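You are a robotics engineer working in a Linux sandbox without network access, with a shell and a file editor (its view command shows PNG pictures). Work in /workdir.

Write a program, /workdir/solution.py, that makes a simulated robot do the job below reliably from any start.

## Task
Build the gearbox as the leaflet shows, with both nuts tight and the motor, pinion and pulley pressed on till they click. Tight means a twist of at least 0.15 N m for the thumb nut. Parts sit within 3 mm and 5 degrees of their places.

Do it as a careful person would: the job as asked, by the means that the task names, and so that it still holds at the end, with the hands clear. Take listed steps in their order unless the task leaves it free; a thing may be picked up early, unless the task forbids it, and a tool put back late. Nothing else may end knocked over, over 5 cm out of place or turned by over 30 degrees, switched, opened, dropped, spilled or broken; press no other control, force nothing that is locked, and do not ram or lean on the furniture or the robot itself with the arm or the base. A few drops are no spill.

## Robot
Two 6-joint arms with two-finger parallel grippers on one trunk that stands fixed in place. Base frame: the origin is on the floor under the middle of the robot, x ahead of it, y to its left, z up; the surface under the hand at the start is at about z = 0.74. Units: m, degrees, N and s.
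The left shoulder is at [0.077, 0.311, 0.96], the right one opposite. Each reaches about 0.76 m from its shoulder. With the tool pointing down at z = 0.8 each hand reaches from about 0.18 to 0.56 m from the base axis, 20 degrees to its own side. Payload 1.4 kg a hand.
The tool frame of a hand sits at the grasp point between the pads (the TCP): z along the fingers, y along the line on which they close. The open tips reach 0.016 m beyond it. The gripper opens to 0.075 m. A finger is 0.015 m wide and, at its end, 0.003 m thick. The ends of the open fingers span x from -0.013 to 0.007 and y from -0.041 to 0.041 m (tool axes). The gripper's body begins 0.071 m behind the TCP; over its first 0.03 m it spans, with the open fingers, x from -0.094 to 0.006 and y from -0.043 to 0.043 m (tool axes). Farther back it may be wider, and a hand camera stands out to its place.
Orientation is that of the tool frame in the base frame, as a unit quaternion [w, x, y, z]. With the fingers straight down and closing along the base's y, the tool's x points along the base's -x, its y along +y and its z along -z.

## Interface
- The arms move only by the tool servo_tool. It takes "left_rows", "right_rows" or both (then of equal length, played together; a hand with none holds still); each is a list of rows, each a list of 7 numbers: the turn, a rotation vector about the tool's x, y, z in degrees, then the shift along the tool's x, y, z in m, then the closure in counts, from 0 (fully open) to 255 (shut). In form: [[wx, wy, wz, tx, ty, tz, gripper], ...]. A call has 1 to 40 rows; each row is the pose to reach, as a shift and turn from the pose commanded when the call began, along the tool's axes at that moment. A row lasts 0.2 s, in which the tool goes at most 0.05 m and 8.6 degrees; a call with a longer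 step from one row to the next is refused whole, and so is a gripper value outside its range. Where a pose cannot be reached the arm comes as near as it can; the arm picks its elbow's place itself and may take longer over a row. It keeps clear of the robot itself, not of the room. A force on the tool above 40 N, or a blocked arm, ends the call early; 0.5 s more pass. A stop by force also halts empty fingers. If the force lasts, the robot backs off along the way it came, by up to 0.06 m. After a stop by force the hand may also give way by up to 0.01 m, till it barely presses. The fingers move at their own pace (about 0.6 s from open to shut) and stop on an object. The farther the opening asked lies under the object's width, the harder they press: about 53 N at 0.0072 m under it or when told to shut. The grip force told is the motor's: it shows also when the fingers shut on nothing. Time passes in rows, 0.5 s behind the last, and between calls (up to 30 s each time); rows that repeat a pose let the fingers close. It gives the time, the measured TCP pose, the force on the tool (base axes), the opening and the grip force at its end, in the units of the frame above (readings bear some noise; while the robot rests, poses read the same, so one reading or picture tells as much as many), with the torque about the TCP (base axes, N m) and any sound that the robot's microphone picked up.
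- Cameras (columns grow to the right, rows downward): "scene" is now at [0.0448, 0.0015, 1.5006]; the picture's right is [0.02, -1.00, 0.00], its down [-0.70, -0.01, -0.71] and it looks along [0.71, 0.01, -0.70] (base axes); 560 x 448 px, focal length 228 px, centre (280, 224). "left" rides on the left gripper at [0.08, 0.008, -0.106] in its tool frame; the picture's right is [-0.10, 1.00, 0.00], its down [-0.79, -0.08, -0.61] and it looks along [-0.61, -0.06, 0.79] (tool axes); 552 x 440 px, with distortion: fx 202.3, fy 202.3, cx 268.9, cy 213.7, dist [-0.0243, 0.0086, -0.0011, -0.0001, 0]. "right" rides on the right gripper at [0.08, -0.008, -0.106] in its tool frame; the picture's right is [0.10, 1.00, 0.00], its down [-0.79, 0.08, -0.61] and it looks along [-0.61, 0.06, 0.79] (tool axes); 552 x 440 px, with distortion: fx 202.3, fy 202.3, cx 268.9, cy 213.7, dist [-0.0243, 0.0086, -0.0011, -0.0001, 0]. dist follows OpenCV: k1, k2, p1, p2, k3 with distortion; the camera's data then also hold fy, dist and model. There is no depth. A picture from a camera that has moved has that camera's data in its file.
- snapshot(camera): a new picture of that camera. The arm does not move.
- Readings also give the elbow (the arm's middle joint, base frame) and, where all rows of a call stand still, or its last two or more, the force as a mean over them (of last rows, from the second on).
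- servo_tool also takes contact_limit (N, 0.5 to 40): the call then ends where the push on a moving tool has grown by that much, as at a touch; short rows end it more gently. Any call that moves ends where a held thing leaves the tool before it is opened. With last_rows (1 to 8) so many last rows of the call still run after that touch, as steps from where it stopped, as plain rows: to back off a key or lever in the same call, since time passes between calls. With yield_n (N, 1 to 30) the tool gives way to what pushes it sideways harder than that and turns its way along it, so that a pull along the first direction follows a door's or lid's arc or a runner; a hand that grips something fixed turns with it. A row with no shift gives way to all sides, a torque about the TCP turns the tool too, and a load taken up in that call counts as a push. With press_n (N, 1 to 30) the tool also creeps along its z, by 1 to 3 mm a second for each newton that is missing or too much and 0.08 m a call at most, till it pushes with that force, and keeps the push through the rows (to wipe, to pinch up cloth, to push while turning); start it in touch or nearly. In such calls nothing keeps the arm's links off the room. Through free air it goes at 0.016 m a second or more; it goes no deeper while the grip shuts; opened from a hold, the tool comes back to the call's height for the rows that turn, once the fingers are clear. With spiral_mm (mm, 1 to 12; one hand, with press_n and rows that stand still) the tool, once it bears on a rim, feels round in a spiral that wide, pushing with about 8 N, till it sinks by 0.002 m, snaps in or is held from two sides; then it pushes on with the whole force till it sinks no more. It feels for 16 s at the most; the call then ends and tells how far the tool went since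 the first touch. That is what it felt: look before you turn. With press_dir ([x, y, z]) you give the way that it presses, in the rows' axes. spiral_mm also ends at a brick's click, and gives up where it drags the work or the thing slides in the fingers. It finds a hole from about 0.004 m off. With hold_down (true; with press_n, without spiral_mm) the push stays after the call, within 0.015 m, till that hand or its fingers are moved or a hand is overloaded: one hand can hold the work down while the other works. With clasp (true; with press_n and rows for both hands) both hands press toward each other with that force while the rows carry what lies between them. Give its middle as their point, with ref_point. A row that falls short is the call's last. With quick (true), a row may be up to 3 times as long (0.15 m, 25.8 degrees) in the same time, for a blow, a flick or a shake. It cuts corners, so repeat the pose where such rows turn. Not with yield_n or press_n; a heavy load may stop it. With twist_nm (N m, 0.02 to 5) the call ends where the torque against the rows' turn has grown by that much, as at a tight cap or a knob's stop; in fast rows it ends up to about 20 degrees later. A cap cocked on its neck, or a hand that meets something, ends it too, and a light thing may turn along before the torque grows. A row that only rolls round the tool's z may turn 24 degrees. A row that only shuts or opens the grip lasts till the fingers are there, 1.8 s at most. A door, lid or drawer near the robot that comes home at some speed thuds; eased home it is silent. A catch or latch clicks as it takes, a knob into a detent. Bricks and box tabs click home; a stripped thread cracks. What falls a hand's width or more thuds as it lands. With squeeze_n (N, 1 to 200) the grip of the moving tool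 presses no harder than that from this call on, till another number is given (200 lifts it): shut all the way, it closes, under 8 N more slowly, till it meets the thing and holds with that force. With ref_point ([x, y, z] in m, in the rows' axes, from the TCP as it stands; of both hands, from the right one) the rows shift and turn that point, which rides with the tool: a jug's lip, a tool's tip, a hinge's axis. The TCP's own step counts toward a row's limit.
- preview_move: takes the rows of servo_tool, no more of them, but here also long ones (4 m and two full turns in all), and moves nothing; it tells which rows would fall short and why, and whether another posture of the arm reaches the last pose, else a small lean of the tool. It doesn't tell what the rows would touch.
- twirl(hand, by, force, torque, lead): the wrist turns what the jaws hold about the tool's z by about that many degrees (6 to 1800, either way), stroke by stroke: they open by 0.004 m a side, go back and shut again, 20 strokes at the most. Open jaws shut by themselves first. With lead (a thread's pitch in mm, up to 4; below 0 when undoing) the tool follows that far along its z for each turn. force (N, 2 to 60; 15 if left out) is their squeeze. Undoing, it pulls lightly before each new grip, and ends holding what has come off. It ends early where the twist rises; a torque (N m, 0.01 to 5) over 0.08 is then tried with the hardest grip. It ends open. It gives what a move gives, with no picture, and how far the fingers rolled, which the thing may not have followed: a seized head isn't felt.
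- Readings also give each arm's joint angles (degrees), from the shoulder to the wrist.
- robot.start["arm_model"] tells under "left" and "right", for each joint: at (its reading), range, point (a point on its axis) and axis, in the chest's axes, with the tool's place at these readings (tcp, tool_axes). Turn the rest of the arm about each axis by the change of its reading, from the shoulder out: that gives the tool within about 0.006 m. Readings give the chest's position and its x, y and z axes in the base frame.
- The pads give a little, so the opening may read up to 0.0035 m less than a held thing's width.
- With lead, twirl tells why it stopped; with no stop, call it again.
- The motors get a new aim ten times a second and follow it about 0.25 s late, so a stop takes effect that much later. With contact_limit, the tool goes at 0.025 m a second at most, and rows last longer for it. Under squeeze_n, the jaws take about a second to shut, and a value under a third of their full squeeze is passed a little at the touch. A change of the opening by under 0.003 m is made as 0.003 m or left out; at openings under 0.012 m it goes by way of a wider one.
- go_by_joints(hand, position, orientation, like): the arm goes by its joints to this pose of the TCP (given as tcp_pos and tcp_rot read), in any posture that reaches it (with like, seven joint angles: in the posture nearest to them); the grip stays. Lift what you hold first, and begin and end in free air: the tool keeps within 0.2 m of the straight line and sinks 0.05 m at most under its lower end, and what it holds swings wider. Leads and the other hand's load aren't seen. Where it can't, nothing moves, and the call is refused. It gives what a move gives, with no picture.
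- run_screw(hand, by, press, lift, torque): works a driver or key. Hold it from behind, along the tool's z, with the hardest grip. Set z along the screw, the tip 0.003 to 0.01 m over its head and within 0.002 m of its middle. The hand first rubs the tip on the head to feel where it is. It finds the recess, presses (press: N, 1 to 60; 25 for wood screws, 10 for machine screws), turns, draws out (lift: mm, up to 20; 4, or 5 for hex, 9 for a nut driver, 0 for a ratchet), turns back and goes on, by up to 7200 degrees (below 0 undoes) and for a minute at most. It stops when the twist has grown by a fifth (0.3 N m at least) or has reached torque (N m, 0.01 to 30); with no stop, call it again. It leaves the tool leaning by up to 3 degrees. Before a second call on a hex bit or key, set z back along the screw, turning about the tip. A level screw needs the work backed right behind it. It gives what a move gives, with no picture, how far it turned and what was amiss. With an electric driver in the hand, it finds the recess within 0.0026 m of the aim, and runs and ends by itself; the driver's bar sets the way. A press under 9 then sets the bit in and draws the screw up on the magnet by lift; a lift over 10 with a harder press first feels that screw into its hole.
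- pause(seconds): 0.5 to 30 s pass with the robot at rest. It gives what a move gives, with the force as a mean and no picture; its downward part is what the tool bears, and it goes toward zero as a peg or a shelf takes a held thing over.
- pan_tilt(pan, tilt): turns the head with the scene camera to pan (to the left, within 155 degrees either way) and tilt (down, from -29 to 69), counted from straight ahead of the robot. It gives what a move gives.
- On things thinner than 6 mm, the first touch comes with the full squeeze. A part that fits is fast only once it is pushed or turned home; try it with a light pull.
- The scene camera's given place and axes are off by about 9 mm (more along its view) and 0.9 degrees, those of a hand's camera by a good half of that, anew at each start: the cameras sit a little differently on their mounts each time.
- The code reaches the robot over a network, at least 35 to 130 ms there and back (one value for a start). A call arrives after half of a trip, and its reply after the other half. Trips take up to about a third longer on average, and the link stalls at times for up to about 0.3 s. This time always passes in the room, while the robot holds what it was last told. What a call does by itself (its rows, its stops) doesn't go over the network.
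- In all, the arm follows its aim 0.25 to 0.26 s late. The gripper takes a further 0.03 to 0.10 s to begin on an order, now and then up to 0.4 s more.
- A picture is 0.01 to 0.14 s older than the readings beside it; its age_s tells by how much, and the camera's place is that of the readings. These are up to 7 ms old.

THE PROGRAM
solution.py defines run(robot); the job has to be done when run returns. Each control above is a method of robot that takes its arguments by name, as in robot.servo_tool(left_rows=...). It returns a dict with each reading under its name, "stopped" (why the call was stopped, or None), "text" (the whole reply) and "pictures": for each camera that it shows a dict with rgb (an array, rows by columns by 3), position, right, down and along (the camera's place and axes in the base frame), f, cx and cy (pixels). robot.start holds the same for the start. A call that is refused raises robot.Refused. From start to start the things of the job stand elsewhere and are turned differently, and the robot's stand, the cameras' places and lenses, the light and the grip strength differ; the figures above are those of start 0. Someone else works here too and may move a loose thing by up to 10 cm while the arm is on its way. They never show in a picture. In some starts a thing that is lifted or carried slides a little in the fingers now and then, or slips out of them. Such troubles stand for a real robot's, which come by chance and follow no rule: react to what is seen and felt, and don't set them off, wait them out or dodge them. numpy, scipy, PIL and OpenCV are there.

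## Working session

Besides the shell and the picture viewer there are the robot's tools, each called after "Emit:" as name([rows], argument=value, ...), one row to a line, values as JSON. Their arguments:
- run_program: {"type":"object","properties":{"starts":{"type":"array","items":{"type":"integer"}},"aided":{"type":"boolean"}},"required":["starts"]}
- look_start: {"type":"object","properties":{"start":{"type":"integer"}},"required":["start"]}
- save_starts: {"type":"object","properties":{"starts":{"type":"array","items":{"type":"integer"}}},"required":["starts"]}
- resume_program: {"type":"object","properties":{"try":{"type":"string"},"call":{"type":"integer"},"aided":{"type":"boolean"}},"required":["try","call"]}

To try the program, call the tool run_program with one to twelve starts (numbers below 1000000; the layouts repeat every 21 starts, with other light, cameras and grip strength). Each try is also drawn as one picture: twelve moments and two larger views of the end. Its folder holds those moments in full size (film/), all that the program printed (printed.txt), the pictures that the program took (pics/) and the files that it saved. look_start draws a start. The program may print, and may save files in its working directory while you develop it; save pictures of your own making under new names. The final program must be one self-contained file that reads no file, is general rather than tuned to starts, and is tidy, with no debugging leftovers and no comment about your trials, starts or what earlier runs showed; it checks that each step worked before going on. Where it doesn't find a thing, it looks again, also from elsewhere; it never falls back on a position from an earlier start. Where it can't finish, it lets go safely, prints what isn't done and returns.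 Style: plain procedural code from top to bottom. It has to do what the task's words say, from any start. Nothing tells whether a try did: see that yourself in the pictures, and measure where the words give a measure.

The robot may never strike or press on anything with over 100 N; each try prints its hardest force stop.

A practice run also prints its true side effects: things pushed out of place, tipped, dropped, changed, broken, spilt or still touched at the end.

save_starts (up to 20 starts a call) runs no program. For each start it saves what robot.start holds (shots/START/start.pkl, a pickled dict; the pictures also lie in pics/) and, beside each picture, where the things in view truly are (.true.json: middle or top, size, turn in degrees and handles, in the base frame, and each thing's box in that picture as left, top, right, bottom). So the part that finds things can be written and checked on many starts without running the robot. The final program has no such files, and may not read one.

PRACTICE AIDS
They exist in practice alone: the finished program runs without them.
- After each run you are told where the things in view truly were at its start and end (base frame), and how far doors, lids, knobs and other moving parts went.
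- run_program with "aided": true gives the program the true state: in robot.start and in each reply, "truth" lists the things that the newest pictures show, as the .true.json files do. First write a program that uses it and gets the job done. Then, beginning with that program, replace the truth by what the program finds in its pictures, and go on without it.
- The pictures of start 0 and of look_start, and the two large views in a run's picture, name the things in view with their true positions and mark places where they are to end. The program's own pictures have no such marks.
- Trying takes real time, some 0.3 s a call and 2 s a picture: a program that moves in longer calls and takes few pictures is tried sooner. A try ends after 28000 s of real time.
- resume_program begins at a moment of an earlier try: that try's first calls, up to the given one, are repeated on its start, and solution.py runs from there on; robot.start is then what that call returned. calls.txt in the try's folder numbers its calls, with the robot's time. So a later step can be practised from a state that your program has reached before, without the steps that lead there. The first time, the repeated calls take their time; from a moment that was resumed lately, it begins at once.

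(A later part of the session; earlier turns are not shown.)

```bash
cd /workdir; cat dev/x6.py dev/hooks.py dev/common.py dev/build.sh dev/m2.py dev/off.py dev/w5.py
```

```text
def screw(h,name,squeezes,limit):
    part=PARTS[name];arm=arms[h];o=OTHER[h];tilt=arm['tilt']
    note_status('nut on',h,name);check_hold(h,name)
    park(o)
    start,end=sweep_of(h,name,tilt);note('sweep',start,end)
    swing(h,name,where(h),start,2.5,squeeze_n=14);note_status('back',h,name);look(h);note('     ',offset_of(name),truth(name))
    sq=14;down=0
    for k in range(60):
        ok=swing(h,name,where(h),end,3.5,squeeze_n=sq)
        note_status('turned %d sq %d head %.1f'%(k,sq,heading_of(where(h))),h,name)
        attach(name,'plate');z=frames[name]['local'][2,3]
        set_frame(name,'plate',pose((0,part['y'],z)),spread((.3,.3,1),.5))
        set_opening(h,42)
        v=look(h);note('     open',offset_of(name),np.round(agreement(v['edges'],name),2),truth(name))
        if job['reply']['clock']>limit: break
        if offset_of(name)[2]<0.4:
            if down>=len(squeezes): break
            sq=squeezes[down];down+=1
        tool=pose(where(name)[:3,3])@grip_pose(name,end,tilt)
        swing(h,name,tool,start)
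        note('     back',where(h)[:3,3]-(pose(where(name)[:3,3])@grip_pose(name,start,tilt))[:3,3],'head %.1f'%heading_of(where(h)))
        if k<3 or k%5==0:
            v=look(h);note('     ',offset_of(name),np.round(agreement(v['edges'],name),2),truth(name))
        set_opening(h,0,squeeze_n=sq);attach(name,h);note_status('shut',h,name)
    attach(name,None);move(h,lifted(where(h),30),step=10)
def do(name,*a):
    PARTS[name]['clicks']=job['clicks']
    for att in range(2):
        try:
            if not frames[name]['solids']: survey()
            hs=[h for h in HANDS if load_of(h)]
            h=hs[0] if hs else fetch(name)
            if not on_its_pin(name): enter(h,name)
            if 'nut' in name: return screw(h,name,*a)
            seat(h,name);let_go(h,name)
            seen=[confirm(c,name,spread(2,3)) for c in HANDS];note('LEFT',name,seen,offset_of(name),tilt_of(name),'clicks',job['clicks']-PARTS[name]['clicks'],truth(name))
            return
        except Failure as e:
            note('FAILURE',e)
            for h in HANDS:
                look(h)
                if load_of(h) and arms[h]['gap']<3: lose(name)
            note(job.get('truth') and [t for t in job['truth'] if t['name']==TN.get(name,name)])
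    raise Failure('gave up')
def run(robot):
    k=which_start(robot);robot=_Spy(robot);note('start',k)
    try:
        set_up(robot);survey();check_survey()
        if k%6 in (0,1,2):
            for n in ('first sleeve','second sleeve','bridge'): do(n)
            do('first nut' if k%2 else 'second nut',[(14,14),(14,14,25,25),(14,14,25,53,53)][k%3],480)
        elif k%6==3:
            for n in ('red gear','pulley'): do(n)
            do('first nut' if k<6 else 'second nut',(14,14),400)
        else:
            for n in list(PARTS)[:8]+['pulley']: do(n)
    except Exception: note(_tb.format_exc())
    note(_W)


# ---- development logging
import pickle as _pk, time as _tm, traceback as _tb
np.set_printoptions(precision=2,suppress=True,linewidth=220)
_LOG=[];_TXT=open('dev.txt','w',buffering=1)
_T0=_tm.perf_counter();_W={}
def note(*a): print('[%d %.0f %.0f]'%(len(_LOG),job.get('reply',{}).get('clock',0),_tm.perf_counter()-_T0),*a,file=_TXT)
class _Spy:
    def __init__(s,robot): s.r=robot;s.start=robot.start;s.Refused=robot.Refused;s.f=open('log.pkl','wb');s.add('start',{},robot.start)
    def add(s,n,k,r):
        r=dict(r)
        if n!='start' and 'pictures' in r: r['pictures']={c:{a:b for a,b in p.items() if a!='rgb'} for c,p in r['pictures'].items()}
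        _LOG.append(n);_pk.dump((n,k,r,{h:arms[h].get('aim') for h in arms}),s.f);s.f.flush()
        if 'truth' in r: job['truth']=r['truth']
    def __getattr__(s,n):
        def f(**k):
            t=_tm.perf_counter();r=getattr(s.r,n)(**k);t=_tm.perf_counter()-t;_W[n]=_W.get(n,0)+t;s.add(n,k,dict(r,wall=t))
            if r.get('heard'): note('HEARD',r['heard'])
            if r.get('stopped') or 'reach' in r.get('text',''): note('STOP',r.get('stopped'),[l for l in r['text'].split('\n') if 'reach' in l])
            return r
        return f
TRUE={'blue gear':(-85,245,0),'white gear':(-3,245,0),'yellow gear':(79,245,0),'motor':(-95,165,0),'pinion':(-35,165,8),'long spacer':(25,165,0),'short spacer':(85,165,0),'bridge':(100,2.5,10),
 'first nut':(-95,-170,0),'second nut':(-35,-170,0),'first sleeve':(25,-170,0),'second sleeve':(85,-170,0),'red gear':(-85,-245,0),'pulley':(10,-245,0)}
TN={'blue gear':'blue double gear','white gear':'white double gear','yellow gear':'yellow double gear','motor':'gearbox motor','pinion':'pinion gear','bridge':'bridge bar','first nut':'thumb nut','second nut':'thumb nut','first sleeve':'pillar sleeve','second sleeve':'pillar sleeve','red gear':'red output gear','pulley':'output pulley'}
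def truth(name):
    c=carried(where(name),(0,0,height_of(name)/2))
    ts=[(np.array(t['centre'])*1000-(550,25,765),t['tilt'],t['yaw']) for t in job.get('truth',[]) if t['name']==TN.get(name,name)]
    if not ts: return ''
    t=min(ts,key=lambda t:np.linalg.norm(t[0]-c))
    return 'err %s tilt %s yaw %s'%(c-t[0],t[1],t[2])
def tilt_of(name): return np.degrees(where(name)[:2,2])
def note_status(tag,h,name):
    r=job['reply'];note('   '+tag,offset_of(name),'F',r[h+'_ft_force'],'M',r[h+'_moment'],'lead',np.degrees(arms[h]['aim']-arms[h]['angles']),'gap %.1f'%arms[h]['gap'],r[h+'_finger_force'])
def note_held(h,name,seen):
    note('   held',seen,offset_of(name),'tilt',tilt_of(name),'yaw %.1f'%heading_of(where(name)),'in hand',frames[name]['local'][:3,3],'%.1f'%np.degrees(np.arctan2(-frames[name]['local'][0,2],-frames[name]['local'][2,2])),truth(name))
def note_misses(h,v):
    bad=[(n,*np.round(agreement(v['edges'],n),2).tolist()) for n in PARTS if frames[n]['solids'] and agreement(v['edges'],n)[1]>=12 and agreement(v['edges'],n)[0]<.35]
    if bad: note('      unseen',h,bad)
def check_survey():
    for n in PARTS:
        ts=[TRUE[m] for m in TRUE if m==n or ('nut' in n and 'nut' in m) or ('sleeve' in n and 'sleeve' in m)]
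        e=min(np.linalg.norm(where(n)[:3,3]-t) for t in ts)
        if e>5 or not frames[n]['solids']: note('SURVEY OFF',n,e)
def which_start(robot):
    p=np.array(robot.start['left_tcp_pos']+robot.start['right_tcp_pos'])
    d=np.abs(np.array(STARTS)-p).max(1);return int(d.argmin()) if d.min()<.002 else -1
STARTS=[[0.2649, 0.4615, 0.9813, 0.2963, -0.1529, 1.0037], [0.2627, 0.4589, 1.0257, 0.2643, -0.4631, 0.9826], [0.2643, 0.4625, 0.9799, 0.2629, -0.4659, 0.9803], [0.2638, 0.4624, 0.9794, 0.2624, -0.4654, 0.9837], [0.2626, 0.4612, 0.9801, 0.2928, -0.1595, 0.9818], [0.2647, 0.4627, 1.0117, 0.2638, -0.4642, 1.0111], [0.2644, 0.4621, 0.9793, 0.2602, -0.4634, 0.9796], [0.2623, 0.4608, 0.9791, 0.2627, -0.4664, 0.9795], [0.2637, 0.4619, 0.9798, 0.2631, -0.4657, 0.9807], [0.2639, 0.4624, 0.9799, 0.2627, -0.4655, 0.9789], [0.2635, 0.4616, 0.9805, 0.2623, -0.466, 0.9804], [0.2633, 0.4613, 0.9796, 0.2622, -0.4653, 1.0071], [0.2648, 0.4631, 1.0139, 0.2625, -0.4663, 0.9808], [0.2637, 0.4621, 0.9787, 0.2609, -0.4628, 1.032], [0.262, 0.4596, 1.0054, 0.263, -0.4657, 0.9835], [0.2623, 0.4599, 1.0062, 0.2605, -0.4639, 0.979], [0.2641, 0.4628, 0.9802, 0.2601, -0.4622, 1.011], [0.2642, 0.4622, 0.9801, 0.2626, -0.466, 0.9796], [0.2625, 0.4598, 1.0216, 0.2622, -0.4651, 0.9835], [0.2625, 0.4598, 1.0264, 0.2635, -0.4647, 0.9805]]
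#!/bin/sh
# build.sh [experiment]
cd /workdir
if [ -n "$1" ]; then cat src/[a-z]_*.py dev/hooks.py dev/common.py dev/$1.py > solution.py; else cat src/[a-z]_*.py > solution.py; fi
python3 -m py_compile solution.py && wc -l solution.py
# m2.py RUN cols scale crop logindex[:crop]...   (the last snapshot at or before that note number; negative crop size centres on bright/none)
import sys,glob,pickle,os
from PIL import Image,ImageDraw
run,cols,k,crop=sys.argv[1],int(sys.argv[2]),float(sys.argv[3]),eval(sys.argv[4])
d=glob.glob(f'/workdir/runs/{run}*')[0]
L=[];f=open(d+'/log.pkl','rb')
while True:
    try:L.append(pickle.load(f))
    except EOFError:break
snaps=[i for i,x in enumerate(L) if x[0]=='snapshot']
ims=[]
for n in sys.argv[5:]:
    c=crop
    if ':' in n: n,c=n.split(':');c=eval(c)
    i=max(j for j in snaps if j<int(n));cam=L[i][1]['camera']
    fs=[f for f in sorted(glob.glob(f'{d}/pics/*_{cam}.png'),key=lambda f:int(os.path.basename(f).split('_')[0]))][1:]
    f=fs[sum(1 for x in L[1:i] if cam in x[2].get('pictures',{}))]
    im=Image.open(f).convert('RGB')
    if 'scene' not in f: im=im.rotate(180)
    if c: im=im.crop(c)
    im=im.resize((int(im.width*k),int(im.height*k)),Image.BICUBIC);ImageDraw.Draw(im).text((2,2),'%d %s'%(i+1,cam),fill=(255,0,255));ims.append(im)
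w,h=max(i.width for i in ims),max(i.height for i in ims)
W=Image.new('RGB',(w*cols,h*((len(ims)+cols-1)//cols)))
for j,i in enumerate(ims):W.paste(i,(j%cols*w,j//cols*h))
W.save('/tmp/a.png')
# offline helpers
import sys,pickle,glob,json,time,os
from PIL import Image
def load_src(names='abc'):
    src=''.join(open(f).read() for f in sorted(glob.glob('/workdir/src/[%s]_*.py'%names)))
    open('/tmp/lib.py','w').write(src)
    exec(compile(src,'/tmp/lib.py','exec'),globals())
load_src(os.environ.get('SRC','a-g'))
np.set_printoptions(precision=2,suppress=True,linewidth=200)
TRUE={'blue gear':(-85,245,0),'white gear':(-3,245,0),'yellow gear':(79,245,0),'motor':(-95,165,0),'pinion':(-35,165,8),'long spacer':(25,165,0),'short spacer':(85,165,0),'bridge':(100,2.5,10),
 'first nut':(-95,-170,0),'second nut':(-35,-170,0),'first sleeve':(25,-170,0),'second sleeve':(85,-170,0),'red gear':(-85,-245,0),'pulley':(10,-245,0)}
def draw(view,edges,k=3,crop=None):
    im=cv2.resize((np.clip(view['light'],0,1)**(1/2.2)*255).astype(np.uint8),None,fx=k,fy=k,interpolation=cv2.INTER_CUBIC)
    eye=where(view['frame']);pl=[where(n) for n in frames]
    X=np.array([carried(pl[f],l) for f,l in zip(edges['frame'],edges['local'])]).reshape(-1,3)
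    for p,r in zip(project(view,eye,X),edges.get('miss',np.zeros(len(X)))):
        col=(0,255,255) if abs(r)<.4 else (255,255,0) if abs(r)<1 else (255,0,0)
        cv2.circle(im,tuple(np.round(((p+.5)*k-.5)*16).astype(int)),12,col,-1,cv2.LINE_AA,4)
    if 'scene' not in view['frame']: im=im[::-1,::-1]
    if crop: im=im[crop[1]*k:crop[3]*k,crop[0]*k:crop[2]*k]
    return im
def save(ims,cols=1,name='/tmp/a.png'):
    h=max(i.shape[0] for i in ims);w=max(i.shape[1] for i in ims)
    W=np.zeros((h*((len(ims)+cols-1)//cols),w*cols,3),np.uint8)
    for k,i in enumerate(ims): W[k//cols*h:k//cols*h+i.shape[0],k%cols*w:k%cols*w+i.shape[1]]=i
    Image.fromarray(W).save(name)
def true_world(start):
    frames.clear();arms.clear();belief['covariance']=np.zeros((0,0))
    frames['board']=dict(parent=None,local=pose(),solids=board())
    set_frame('base',None,pose((-550,-25,-765)),spread(5,(.2,.2,.5)))
    set_frame('plate',None,pose((-5,2.5,0)),spread((1,1,0),(0,0,.3)),plate())
    for h in HANDS:set_up_hand(h,start)
    for n,s in part_shapes().items(): set_frame(n,None,pose(TRUE[n]),spread((1,1,0),(0,0,1 if n in('bridge','motor') else 0)),s)
def read_log(run):
    L=[];f=open(glob.glob(f'/workdir/runs/{run}*/log.pkl')[0],'rb')
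    while True:
        try:L.append(pickle.load(f))
        except EOFError:return L
def picture(run,i,L):
    n,k,r,_=L[i];c=k['camera'];fs=sorted(glob.glob(f'/workdir/runs/{run}*/pics/*_{c}.png'))
    fs=[f for f in fs if not os.path.basename(f).startswith('000')]
    j=sum(1 for x in L[1:i] if c in x[2].get('pictures',{}))
    return dict(r['pictures'][c],rgb=np.array(Image.open(fs[j]).convert('RGB')))
def views_of(run): return pickle.load(open(glob.glob(f'/workdir/runs/{run}*/views.pkl')[0],'rb'))
def stage(d,parts=True):
    "flat world with the poses of a dumped look"
    frames.clear();belief['covariance']=np.zeros((0,0))
    sol={'board':board(),'plate':plate(),**SHAPES}
    for h in HANDS:
        sol[h+' palm']=palm(SIDE[h])
        for s in(-1,1): sol[h,s]=finger(s)
    for n,T in d['poses'].items():
        if n in HANDS: n=n+' palm'
        if n in SHAPES and not parts: continue
        frames[n]=dict(parent=None,local=T,solids=sol.get(n,[]))
    v=make_view(d['hand'],dict(d['pic'],rgb=np.array(Image.open(d['file']).convert('RGB'))));v['eye']=d['eye']
    return v
def stage2(d,parts=()):
    "flat world with the poses of a dumped look (surveys.pkl)"
    frames.clear();belief['covariance']=np.zeros((0,0))
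    sol={'board':board(),'plate':plate(),**SHAPES}
    for h in HANDS:
        sol[h+' palm']=palm(SIDE[h])
        for s in(-1,1): sol[h,s]=finger(s)
    for n,T in d['poses'].items():
        if n in HANDS: n=n+' palm'
        if n in SHAPES and n not in parts: continue
        frames[n]=dict(parent=None,local=T,solids=sol.get(n,[]))
    v=make_view(d['hand'],d['pic']);v['eye']=d['eye']
    v['hands']=[x for x in scenery() if x[2]['stuff'] in('hand','finger','lens')]
    for h in HANDS: frames.pop(h+' palm')
    return v
# drives the current filter with a run's log; compares part-to-plate offsets with the truth
from off import *
import off
exec(open('/workdir/dev/common.py').read().split('def tilt_of')[0])
run=sys.argv[1];L=read_log(run);true_world(L[0][2]);names=list(PARTS);held=None;E=[];A=[];t0=time.time()
for i,(name,k,r,_) in enumerate(L):
    if 'truth' in r: job['truth']=r['truth']
    if name=='snapshot' and k['camera'] in HANDS:
        pic=picture(run,i,L);h=k['camera'];off.take_view=lambda c:make_view(c,pic)
        v=look(h)
        if held and v['edges']:
            n=held[1];c=carried(where(n),(0,0,height_of(n)/2))-where('plate')[:3,3]+(-5,2.5,0)
            ts=[np.array(t['centre'])*1000-(550,25,765) for t in r.get('truth',[]) if t['name']==TN.get(n,n)]
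            if ts and np.hypot(*offset_of(n)[:2])<6:
                e=c-min(ts,key=lambda t:np.linalg.norm(t-c));E.append(e);A.append(agreement(v['edges'],n)[0])
                if len(sys.argv)>2: print(i,h,n,e,np.round(agreement(v['edges'],n),2))
    elif name not in('snapshot','start'):
        for h in HANDS:
            rows=k.get(h+'_rows')
            if rows and held and held[0]==h and rows[-1][6]<250: attach(held[1],'plate');doubt(held[1],spread((.5,.5,2),1));held=None
        for h in HANDS: read_arm(h,r)
        for h in HANDS:
            rows=k.get(h+'_rows')
            if rows and not held and rows[-1][6]==255: held=(h,names.pop(0));take_hold(*held)
E=np.array(E);print(run,len(E),'mean',E.mean(0),'sd',E.std(0),'max',np.abs(E-E.mean(0)).max(0),'agree',np.mean(A).round(3),np.min(A).round(2),'%.0fs'%(time.time()-t0))
```

```bash
cd /workdir; for k in 0 1 2 3 4 5 6 7 8 9 10 11; do echo "== $k"; grep -E "SURVEY OFF|FAILURE|LEFT|look failed|STOP|HEARD" runs/012_start$k/dev.txt | cut -c1-190; tail -1 runs/012_start$k/dev.txt | cut -c1-250; done
```

```text
== 0
[15 18 44]    look failed right 0 [0.45 0.41] [209. 107.]
[37 62 251] LEFT first sleeve [1, 1] [ 0.   -0.08  0.19] [-0.3   0.26] clicks 0 err [-0.27  0.12  0.19] tilt 0 yaw -100.0
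[60 98 416] LEFT second sleeve [1, 1] [-0.26 -0.01  0.09] [-0.3  -0.05] clicks 0 err [ 0.37 -0.03  0.09] tilt 0 yaw -80.0
[65 110 442]    look failed right 0 [0.17 0.16] [253. 382.]
[67 113 448]    look failed right 0 [0.52 0.33] [187. 311.]
[67 113 449]    look failed right 1 [0.46 0.47] [205. 297.]
[67 113 449]    look failed right 2 [0.44 0.26] [183. 278.]
[73 122 510]    look failed right 0 [0.31 0.22] [191. 372.]
[73 122 510]    look failed right 1 [0.46 0.25] [209. 368.]
[75 126 522]    look failed right 0 [0.32 0.14] [323. 125.]
[75 126 523]    look failed right 1 [0.35 0.3 ] [313. 165.]
[75 126 523]    look failed right 2 [0.38 0.31] [173. 308.]
[112 179 968] FAILURE the bridge does not go on
[152 231 1388] FAILURE the bridge does not go on
[154 231 1394] {'go_by_joints': 5.340658720999272, 'pan_tilt': 2.0616036869996606, 'snapshot': 170.51290098300524, 'servo_tool': 1149.919716859993}
== 1
[38 67 276] LEFT first sleeve [1, 1] [ 0.02 -0.04  0.09] [-0.58 -0.41] clicks 0 err [ 0.77 -0.09  0.08] tilt 0 yaw -74.0
[64 110 463] LEFT second sleeve [1, 1] [-0.23  0.22  0.07] [-0.28  0.01] clicks 0 err [0.51 0.27 0.07] tilt 0 yaw -80.0
[70 121 489] FAILURE the bridge is not where it was
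[105 175 695] LEFT bridge [1, 1] [-0.58  0.29  0.02] [-0.   -0.04] clicks 0 err [ 0.1  -0.14  0.52] tilt 0 yaw -90.0
[227 475 2614] STOP stopped in row 6 (left hand): the held thing left the tool; the commanded pose is now the measured one []
[230 481 2657] {'go_by_joints': 4.706348748999517, 'pan_tilt': 1.9768378519984253, 'snapshot': 159.04313464600455, 'servo_tool': 2407.8558402899944}
== 2
[41 75 264] LEFT first sleeve [1, 1] [-0.15 -0.15  0.2 ] [-0.01 -0.02] clicks 0 err [-0.23 -0.23  0.2 ] tilt 0 yaw -82.0
[66 116 444] LEFT second sleeve [1, 1] [-0.27 -0.19  0.  ] [-0.37  0.18] clicks 0 err [ 0.38 -0.25  0.  ] tilt 0 yaw -81.0
[79 139 510]    look failed right 0 [0.3  0.19] [293. 162.]
[79 139 510]    look failed right 1 [0.43 0.12] [283. 160.]
[86 153 640]    look failed right 0 [0.17 0.07] [276. 166.]
[86 153 640]    look failed right 1 [0.17 0.06] [283. 192.]
[86 153 640]    look failed right 2 [0.19 0.05] [302. 346.]
[87 153 658]    look failed left 0 [0.7  0.09] [253. 129.]
[89 159 721]    look failed right 0 [0.14 0.11] [258. 124.]
[89 159 722]    look failed right 1 [0.38 0.06] [306. 216.]
[89 159 722]    look failed right 2 [0.16 0.08] [340. 337.]
[93 166 808]    look failed right 0 [0.13 0.06] [258. 136.]
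[93 166 809]    look failed right 1 [0.4  0.08] [295. 190.]
[93 166 809]    look failed right 2 [0.15 0.05] [326. 321.]
[94 166 827]    look failed left 0 [0.73 0.02] [248. 127.]
[94 166 827]    look failed left 1 [0.73 0.04] [250. 128.]
[94 166 827]    look failed left 2 [0.74 0.03] [250. 129.]
[100 178 948]    look failed right 0 [0.11 0.07] [270. 108.]
[100 178 948]    look failed right 1 [0.45 0.11] [290. 138.]
[100 178 949]    look failed right 2 [0.11 0.07] [392. 318.]
[103 183 1010]    look failed right 0 [0.15 0.08] [276. 142.]
[103 183 1010]    look failed right 1 [0.42 0.22] [314. 183.]
[103 183 1011]    look failed right 2 [0.12 0.05] [408. 335.]
[107 190 1090]    look failed right 0 [0.15 0.16] [270. 171.]
[107 190 1090]    look failed right 1 [0.51 0.07] [284. 138.]
[107 190 1091]    look failed right 2 [0.15 0.11] [385. 332.]
[114 202 1221]    look failed right 0 [0.2  0.04] [271. 136.]
[114 202 1221]    look failed right 1 [0.48 0.09] [283. 139.]
[114 202 1222]    look failed right 2 [0.16 0.07] [386. 334.]
[117 206 1270]    look failed right 0 [0.19 0.08] [278. 144.]
[117 206 1270]    look failed right 1 [0.49 0.09] [289. 134.]
[117 206 1271]    look failed right 2 [0.15 0.07] [395. 319.]
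[119 212 1318] FAILURE the bridge does not go on
[121 212 1326]    look failed right 0 [0.18 0.07] [283. 168.]
[121 212 1326]    look failed right 1 [0.47 0.09] [305. 140.]
[121 212 1326]    look failed right 2 [0.17 0.07] [392. 339.]
[123 215 1358]    look failed right 0 [0.14 0.04] [240. 135.]
[123 215 1359]    look failed right 1 [0.55 0.07] [258. 133.]
[123 215 1359]    look failed right 2 [0.15 0.06] [385. 300.]
[125 218 1389]    look failed right 0 [0.15 0.03] [268. 125.]
[125 218 1390]    look failed right 1 [0.47 0.12] [294. 131.]
[125 218 1390]    look failed right 2 [0.18 0.06] [412. 319.]
[131 228 1485]    look failed right 0 [0.19 0.08] [281. 179.]
[131 228 1485]    look failed right 1 [0.51 0.13] [292. 147.]
[131 228 1486]    look failed right 2 [0.17 0.04] [398. 335.]
[134 233 1534]    look failed right 0 [0.21 0.08] [270. 130.]
[134 233 1534]    look failed right 1 [0.51 0.1 ] [290. 171.]
[134 233 1534]    look failed right 2 [0.17 0.07] [380. 338.]
[138 239 1600]    look failed right 0 [0.14 0.05] [257. 138.]
[138 239 1600]    look failed right 1 [0.52 0.12] [281. 128.]
[138 239 1601]    look failed right 2 [0.14 0.09] [388. 336.]
[144 249 1697]    look failed right 0 [0.18 0.08] [281. 171.]
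[144 249 1697]    look failed right 1 [0.51 0.07] [310. 198.]
[144 249 1698]    look failed right 2 [0.16 0.06] [378. 344.]
[147 254 1757]    look failed right 0 [0.17 0.05] [282. 172.]
[147 254 1758]    look failed right 1 [0.53 0.08] [295. 133.]
[147 254 1758]    look failed right 2 [0.13 0.11] [387. 343.]
[151 261 1840]    look failed right 0 [0.15 0.08] [281. 171.]
[151 261 1840]    look failed right 1 [0.53 0.04] [281. 131.]
[151 261 1841]    look failed right 2 [0.17 0.09] [372. 329.]
[158 272 1958]    look failed right 0 [0.12 0.04] [282. 168.]
[158 272 1959]    look failed right 1 [0.47 0.1 ] [314. 200.]
[158 272 1959]    look failed right 2 [0.15 0.06] [403. 346.]
[161 277 2030]    look failed right 0 [0.22 0.03] [261. 140.]
[161 277 2031]    look failed right 1 [0.55 0.08] [293. 133.]
[161 277 2031]    look failed right 2 [0.16 0.08] [418. 319.]
[162 277 2049]    look failed left 0 [0.73 0.04] [260. 131.]
[163 283 2100] FAILURE the bridge does not go on
[165 283 2109]    look failed right 0 [0.15 0.04] [254. 144.]
[165 283 2110]    look failed right 1 [0.53 0.1 ] [295. 131.]
[165 283 2110]    look failed right 2 [0.16 0.05] [396. 317.]
[165 283 2110] {'go_by_joints': 4.234701496998241, 'pan_tilt': 2.5930421260000003, 'snapshot': 391.4404731140039, 'servo_tool': 1630.017189832999}
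== 3
[42 73 261] LEFT red gear [1, 1] [-0.3  -0.09  0.15] [0.38 0.06] clicks 0 err [-0.36 -0.12  0.15] tilt 0 yaw -140.0
[58 98 363] HEARD snap
[65 104 397] LEFT pulley [1, 1] [-0.22  0.01  0.27] [-0.21 -0.07] clicks 1 err [-0.47 -0.05  0.27] tilt 0 yaw -90.0
[175 374 1668] {'go_by_joints': 4.04848427899924, 'pan_tilt': 2.1894693489994097, 'snapshot': 97.7429078119967, 'servo_tool': 1490.674415106001}
== 4
[36 63 261] HEARD snap
[43 70 301] LEFT motor [1, 1] [-0.03  0.33  0.22] [ 0.15 -0.24] clicks 1 err [-0.2  -0.77  0.22] tilt 0 yaw -90.0
[62 99 430] HEARD snap
[69 105 464] LEFT pinion [1, 1] [-0.08  0.25 -0.1 ] [ 0.24 -0.26] clicks 1 err [ 0.65 -0.68 -0.1 ] tilt 0 yaw -99.0
[92 138 595] LEFT long spacer [1, 1] [-0.5   0.16  0.45] [ 0.02 -0.43] clicks 0 err [ 0.16 -0.78  0.95] tilt 0 yaw -149.0
[116 175 774] LEFT short spacer [1, 1] [-0.18  0.21  0.15] [-0.89  0.51] clicks 0 err [ 0.34 -0.54  0.65] tilt 0 yaw -89.0
[140 213 934] LEFT red gear [1, 1] [-0.33 -0.22  0.19] [0.26 0.12] clicks 0 err [ 0.39 -0.93  0.19] tilt 0 yaw -136.0
[164 251 1102] LEFT blue gear [1, 1] [-0.24  0.39  0.27] [ 0.36 -0.63] clicks 0 err [ 0.4  -0.43  0.27] tilt 0 yaw -80.0
[189 289 1267] LEFT yellow gear [1, 1] [0.01 0.2  0.27] [ 0.  -0.6] clicks 0 err [ 0.58 -0.6   0.27] tilt 0 yaw -140.0
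[212 321 1394] LEFT white gear [1, 1] [-0.33  0.02  0.02] [ 0.46 -0.59] clicks 0 err [ 0.26 -0.77  0.02] tilt 0 yaw -129.0
[232 355 1557] HEARD snap
[232 355 1557] STOP stopped in row 2 (right hand): the arm was blocked; the commanded pose is now the measured one []
[239 361 1589] LEFT pulley [1, 1] [ 0.14 -0.06  0.2 ] [0.11 0.03] clicks 1 err [-0.27 -0.78  0.2 ] tilt 0 yaw -91.0
[239 361 1589] {'go_by_joints': 5.728858248001416, 'pan_tilt': 2.1917417089989613, 'snapshot': 179.10224508000283, 'servo_tool': 1312.4008345070088}
== 5
[65 113 606] FAILURE the motor does not go on
[86 140 842] STOP stopped in row 2 (left hand): the arm was blocked; the commanded pose is now the measured one []
[101 157 987] LEFT motor [1, -1] [-0.43 -0.09  7.06] [0.02 2.49] clicks 0 err [ 2.52 -0.47 -0.96] tilt 13 yaw -91.0
[122 190 1173] STOP stopped in row 2 (left hand): the arm was blocked; the commanded pose is now the measured one []
[137 208 1321] LEFT pinion [-1, -1] [ 3.99 -1.1   1.41] [-0.76 -0.09] clicks 0 err [-12.16   6.79  28.41] tilt 90 yaw 108.0
[148 226 1379] HEARD thud
[148 226 1379] STOP stopped in row 8 (left hand): the held thing left the tool; the commanded pose is now the measured one []
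[148 229 1379] FAILURE the left arm was stopped (stopped in row 8 (left hand): the held thing left the tool; the commanded pose is now the measured one)
[164 255 1434] FAILURE the long spacer is not where it was
[166 255 1439] {'go_by_joints': 10.075458690000232, 'pan_tilt': 1.9153048359985405, 'snapshot': 187.60493720800514, 'servo_tool': 1168.2972473510035}
== 6
[13 16 38]    look failed left 0 [0.48 0.44] [213. 163.]
[13 16 39]    look failed left 1 [0.35 0.42] [217. 165.]
[41 74 271] LEFT first sleeve [1, 1] [-0.56 -0.04  0.12] [-0.06 -0.07] clicks 0 err [ 0.34 -0.09  0.12] tilt 0 yaw -80.0
[63 108 410] LEFT second sleeve [1, 1] [-0.36 -0.16  0.06] [-0.24 -0.06] clicks 0 err [ 0.24 -0.26  0.05] tilt 0 yaw -81.0
[70 123 446]    look failed right 0 [0.49 0.38] [170. 296.]
[75 130 492]    look failed right 0 [0.32 0.6 ] [207. 373.]
[89 147 598] LEFT bridge [1, 1] [-0.84 -0.39 -0.04] [-0.08 -0.09] clicks 0 err [-0.1   0.01  0.46] tilt 0 yaw -90.0
[212 433 2316] {'go_by_joints': 4.4553197549994366, 'pan_tilt': 2.445857454000361, 'snapshot': 127.32629785999234, 'servo_tool': 2114.236203390994}
== 7
[15 18 41]    look failed right 0 [0.42 0.33] [224. 101.]
[43 75 288] LEFT first sleeve [1, 1] [ 0.14 -0.15  0.07] [-0.51  0.05] clicks 0 err [-0.21 -0.09  0.07] tilt 0 yaw -71.0
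[69 114 429] LEFT second sleeve [1, 1] [-0.14 -0.45  0.03] [-0.52  0.21] clicks 0 err [ 0.48 -0.44  0.03] tilt 0 yaw -82.0
[79 129 478] STOP stopped in row 5 (left hand): the held thing left the tool; the commanded pose is now the measured one []
[79 131 478] FAILURE the left arm was stopped (stopped in row 5 (left hand): the held thing left the tool; the commanded pose is now the measured one)
[91 147 514]    look failed right 0 [0.38 0.18] [225.  56.]
[91 147 514]    look failed right 1 [0.44 0.16] [222.  51.]
[97 161 550] FAILURE the bridge is not where it was
[99 161 556] {'go_by_joints': 5.179276271001072, 'pan_tilt': 1.8062429420006083, 'snapshot': 67.31329796700447, 'servo_tool': 413.77699024699723}
== 8
[47 80 350] LEFT first sleeve [1, 1] [-0.13  0.08  0.1 ] [-0.09  0.16] clicks 0 err [ 0.69 -0.78  0.1 ] tilt 0 yaw -81.0
[70 114 479] LEFT second sleeve [1, 1] [0.44 0.19 0.1 ] [-0.57  0.04] clicks 0 err [-0.06 -0.69  0.1 ] tilt 0 yaw -81.0
[103 161 734] LEFT bridge [1, 1] [-0.48  0.32  0.52] [ 0.09 -0.15] clicks 0 err [ 0.25 -0.03  1.02] tilt 0 yaw -90.0
[233 446 2416] {'go_by_joints': 3.484774443000788, 'pan_tilt': 2.0648475569996663, 'snapshot': 122.16832954000529, 'servo_tool': 2212.9142683210102}
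== 9
[38 63 222] LEFT red gear [1, 1] [-0.61 -0.24  0.13] [0.18 0.05] clicks 0 err [ 0.31 -0.29  0.13] tilt 0 yaw -140.0
[56 91 380] STOP stopped in row 2 (right hand): the arm was blocked; the commanded pose is now the measured one []
[67 103 458] LEFT pulley [1, 1] [-0.16 -0.08  1.54] [-0.04  0.09] clicks 0 err [-0.31 -1.09  0.54] tilt 0 yaw -90.0
[186 362 1810] {'go_by_joints': 5.682142551000652, 'pan_tilt': 2.1943748590001633, 'snapshot': 96.77079083399985, 'servo_tool': 1639.7474648530151}
== 10
[23 45 139] FAILURE the fingers missed the motor
[41 73 211] FAILURE the fingers missed the motor
[43 73 214] {'go_by_joints': 4.382619887999681, 'pan_tilt': 2.1694493610011705, 'snapshot': 25.994589993000773, 'servo_tool': 139.027908612994}
== 11
[44 75 306] HEARD snap
[51 82 351] LEFT motor [1, 1] [0.07 0.15 0.2 ] [-0.36 -0.03] clicks 1 err [0.73 0.18 0.2 ] tilt 0 yaw -90.0
[71 113 504] HEARD snap
[78 119 538] LEFT pinion [1, 1] [-0.2   0.21 -0.14] [ 0.69 -0.51] clicks 1 err [ 0.51  0.28 -0.15] tilt 0 yaw -97.0
[105 161 711] LEFT long spacer [1, 1] [ 0.11 -0.14 -0.81] [0.06 0.35] clicks 0 err [-0.26  0.07 -0.31] tilt 0 yaw -149.0
[128 196 893] LEFT short spacer [1, 1] [-0.17  0.07  0.16] [ 0.38 -0.25] clicks 0 err [ 0.47 -0.75  0.66] tilt 0 yaw -90.0
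[152 232 1048] LEFT red gear [1, 1] [-0.36 -0.1   0.32] [0.3  0.12] clicks 0 err [ 0.39 -0.82  0.32] tilt 0 yaw -139.0
[175 270 1213] LEFT blue gear [1, 1] [-0.11  0.38  0.2 ] [ 0.36 -0.66] clicks 0 err [ 0.52 -0.46  0.2 ] tilt 0 yaw -81.0
[199 304 1360] LEFT yellow gear [1, 1] [-0.14  0.23  0.25] [-0.05 -0.61] clicks 0 err [ 0.42 -0.59  0.25] tilt 0 yaw -140.0
[223 339 1507] LEFT white gear [1, 1] [-0.33  0.28  0.15] [ 0.48 -0.39] clicks 0 err [ 0.27 -0.49  0.15] tilt 0 yaw -129.0
[245 374 1675] STOP stopped in row 2 (right hand): the arm was blocked; the commanded pose is now the measured one []
[252 380 1706] LEFT pulley [1, 1] [ 0.23 -0.05  1.43] [0.01 0.12] clicks 0 err [-0.17 -0.75  0.43] tilt 0 yaw -90.0
[252 380 1706] {'go_by_joints': 3.9256427660002373, 'pan_tilt': 2.1620871009999973, 'snapshot': 177.75966926299589, 'servo_tool': 1424.8581749229998}
```

```bash
cd /workdir; sed -n '/===== first nut/,$p' runs/012_start1/dev.txt | cut -c1-210 | awk 'NR<=40 || NR>95'
```

```text
[105 175 699] ===== first nut left 42 -29.999999999999996 -20
[107 187 722]    watch (array([-41.67, -40.92, 104.29]), np.float64(-5.0))
[110 190 731]    settle [ 1.85  0.22 -0.08]
[110 190 731] pick [ -94.81 -170.09    0.  ] off [-1.85 -0.22  0.08]
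[111 192 741] gap 22.2 52.6
[113 198 766]    watch (array([-41.67, -40.92, 104.29]), np.float64(-5.0))
[117 201 787]    held [1, 1] [ 0.96 -2.86 15.8 ] tilt [1.26 0.02] yaw -20.0 in hand [ 6.67  0.01 21.  ] 43.2 err [-0.25  0.22 -0.2 ] tilt 1 yaw -80.0
[117 201 787]    settle [-1.4   2.85 -0.99]
[118 205 793]    settle [ 0.02  2.61 -1.7 ]
[119 206 800]    settle [-0.95 -1.84 -3.19]
[121 209 814]    down [ 1.18  0.41 11.07] F [-0.6, -0.1, 2.9] M [-0.02, 0.11, 0.01] lead [ 0.1   1.12  0.29 -0.38  0.19  0.06] gap 22.2 51.8
[122 213 848]    wiggle [ 0.3   0.59 10.55] F [1.0, -0.3, 3.1] M [-0.05, 0.01, 0.03] lead [ 0.08  1.16  0.69  2.96  0.01 -0.09] gap 22.2 52.1
[124 213 857]    held [1, 1] [ 1.82  2.32 11.2 ] tilt [-0.43  0.15] yaw -19.7 in hand [ 6.71  0.04 21.16] 42.9 err [0.39 0.41 0.2 ] tilt 1 yaw -80.0
[125 217 892]    wiggle [ 0.53  1.85 11.13] F [1.8, -0.2, 3.5] M [-0.03, -0.02, 0.0] lead [ 0.12  1.22  0.74  2.77 -0.24 -0.02] gap 22.2 51.5
[125 217 892]    nut on [ 0.53  1.85 11.13] F [1.8, -0.2, 3.5] M [-0.03, -0.02, 0.0] lead [ 0.12  1.22  0.74  2.77 -0.24 -0.02] gap 22.2 51.5
[127 217 901]    held [1, 1] [ 0.8   2.62 11.23] tilt [ 0.29 -0.41] yaw -19.7 in hand [ 6.64  0.03 21.06] 43.2 err [ 0.44 -0.36  0.23] tilt 1 yaw -80.0
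[128 222 940] sweep 55 -90
[129 225 967]    back [-3.54  0.68 11.24] F [-1.2, 1.2, -0.1] M [-0.02, 0.08, -0.08] lead [ 0.32  0.78 -0.66  0.31  0.55  0.17] gap 22.8 17.3
[130 225 970]       [-1.8   1.28 11.3 ] err [-0.16  0.4   0.3 ] tilt 0 yaw -5.0
[131 230 1017]    turned 0 sq 14 head -90.1 [0.32 1.68 5.48] F [-8.5, -0.1, -1.1] M [0.08, -0.07, 0.09] lead [-0.27  0.54 -1.51  1.25 -1.26 -0.31] gap 22.8 17.7
[133 231 1025]      open [ 0.11 -0.02  5.54] [ 0.82 73.  ] err [-0.3   0.03  0.54] tilt 0 yaw -149.0
[134 237 1036]      back [0.68 1.01 1.29] head 55.0
[135 237 1038]       unseen left [('motor', 0.33, 69.0)]
[135 237 1038]       [0.09 0.15 5.61] [ 0.92 73.  ] err [-0.32  0.22  0.61] tilt 0 yaw -149.0
[136 240 1052]    shut [0.09 0.15 5.61] F [-4.8, 3.3, 0.7] M [-0.06, 0.01, 0.0] lead [ 0.16  0.41 -0.02 -0.15  0.27  0.22] gap 22.8 11.1
[137 244 1101]    turned 1 sq 14 head -90.0 [-0.1   1.04  4.45] F [-9.6, 1.4, -0.4] M [0.04, 0.0, 0.05] lead [-0.12  0.64 -0.86  0.71 -0.65 -0.33] gap 22.5 10.2
[139 246 1108]      open [-0.   -0.07  5.23] [ 0.89 71.  ] err [ 0.6  -0.02  0.23] tilt 0 yaw 69.0
[140 251 1117]      back [0.18 0.22 0.21] head 54.9
[141 251 1119]       unseen left [('motor', 0.34, 68.0)]
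[141 251 1119]       [-0.05  0.2   5.32] [ 0.93 73.  ] err [0.55 0.27 0.32] tilt 0 yaw 69.0
[142 254 1133]    shut [-0.05  0.2   5.32] F [1.6, -0.7, 1.1] M [-0.03, 0.15, -0.01] lead [ 0.13  0.62 -0.47  0.42  0.23  0.33] gap 22.5 9.3
[143 259 1185]    turned 2 sq 14 head -89.8 [1.19 0.89 3.92] F [-9.2, 0.1, -2.5] M [0.06, -0.05, 0.05] lead [-0.21  0.68 -0.86  1.04 -0.94 -0.46] gap 22.5 9.8
[145 260 1192]      open [ 0.21 -0.1   4.86] [ 0.81 73.  ] err [-0.2  -0.06 -0.14] tilt 0 yaw -76.0
[146 265 1201]      back [0.08 0.55 1.89] head 55.3
[147 265 1203]       unseen left [('motor', 0.28, 68.0)]
[147 265 1203]       [ 0.17 -0.03  4.85] [ 0.86 74.  ] err [-0.23  0.02 -0.15] tilt 0 yaw -76.0
[148 268 1218]    shut [ 0.17 -0.03  4.85] F [-2.0, 2.1, 1.1] M [-0.11, 0.03, 0.01] lead [ 0.19  0.45  0.18 -0.38  0.48  0.03] gap 22.5 14.2
[149 273 1261]    turned 3 sq 14 head -89.9 [1.13 0.47 3.78] F [-10.3, 0.7, -1.0] M [0.01, -0.21, 0.08] lead [-0.21  0.66 -0.83  1.13 -0.79 -0.33] gap 22.5 14.0
[151 274 1268]      open [ 0.16 -0.09  4.47] [ 0.88 68.  ] err [-0.25 -0.04  0.47] tilt 0 yaw 138.0
[152 279 1276]      back [0.63 0.59 0.66] head 54.8
[217 453 2372]    turned 16 sq 14 head -89.4 [ 0.14 -0.54 -4.71] F [-9.4, 0.2, -0.2] M [0.06, 0.0, 0.24] lead [-0.15  0.89 -1.3   1.49 -0.49 -1.08] gap 22.8 15.0
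[219 455 2383]      open [ 0.22  0.02 -4.5 ] [ 0.59 44.  ] err [-0.19  0.08 -4.5 ] tilt 0 yaw -125.0
[220 460 2427]      back [-8.58 -4.25  0.48] head 54.0
[221 462 2448]    shut [ 0.22  0.02 -4.5 ] F [-4.0, 2.3, 0.3] M [-0.05, -0.04, -0.04] lead [-0.25  0.55 -0.   -0.44  0.6   0.57] gap 22.5 23.7
[222 467 2511]    turned 17 sq 25 head -88.9 [ 0.34  1.37 -4.41] F [-8.9, -0.6, -1.5] M [-0.02, 0.05, 0.25] lead [-0.17  0.77 -0.83  0.81 -0.7  -1.52] gap 22.5 23.0
[224 468 2521]       unseen left [('first sleeve', 0.3, 30.0)]
[224 468 2521]      open [ 0.51 -0.03 -4.25] [ 0.59 41.  ] err [-0.88  0.02 -4.25] tilt 0 yaw -125.0
[225 473 2561]      back [-26.79  -1.23   0.72] head 52.3
[226 475 2585]    shut [ 0.51 -0.03 -4.25] F [3.6, -5.3, 3.5] M [0.07, 0.1, 0.01] lead [-0.48  0.52 -0.14 -0.29  0.93  0.35] gap 21.3 25.4
[227 475 2614] STOP stopped in row 6 (left hand): the held thing left the tool; the commanded pose is now the measured one []
[227 477 2614]    turned 18 sq 25 head 17.7 [-10.82  -2.3  -11.85] F [0.1, -0.8, 0.3] M [-0.05, -0.03, -0.05] lead [0. 0. 0. 0. 0. 0.] gap 0.0 14.1
[229 478 2637]       unseen left [('motor', 0.26, 103.0), ('first nut', 0.16, 25.0)]
[229 478 2637]      open [  0.04  -0.09 -11.2 ] [ 0.16 25.  ] err [ -1.38  -0.03 -11.2 ] tilt 0 yaw -126.0
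[230 481 2657] {'go_by_joints': 4.706348748999517, 'pan_tilt': 1.9768378519984253, 'snapshot': 159.04313464600455, 'servo_tool': 2407.8558402899944}
```

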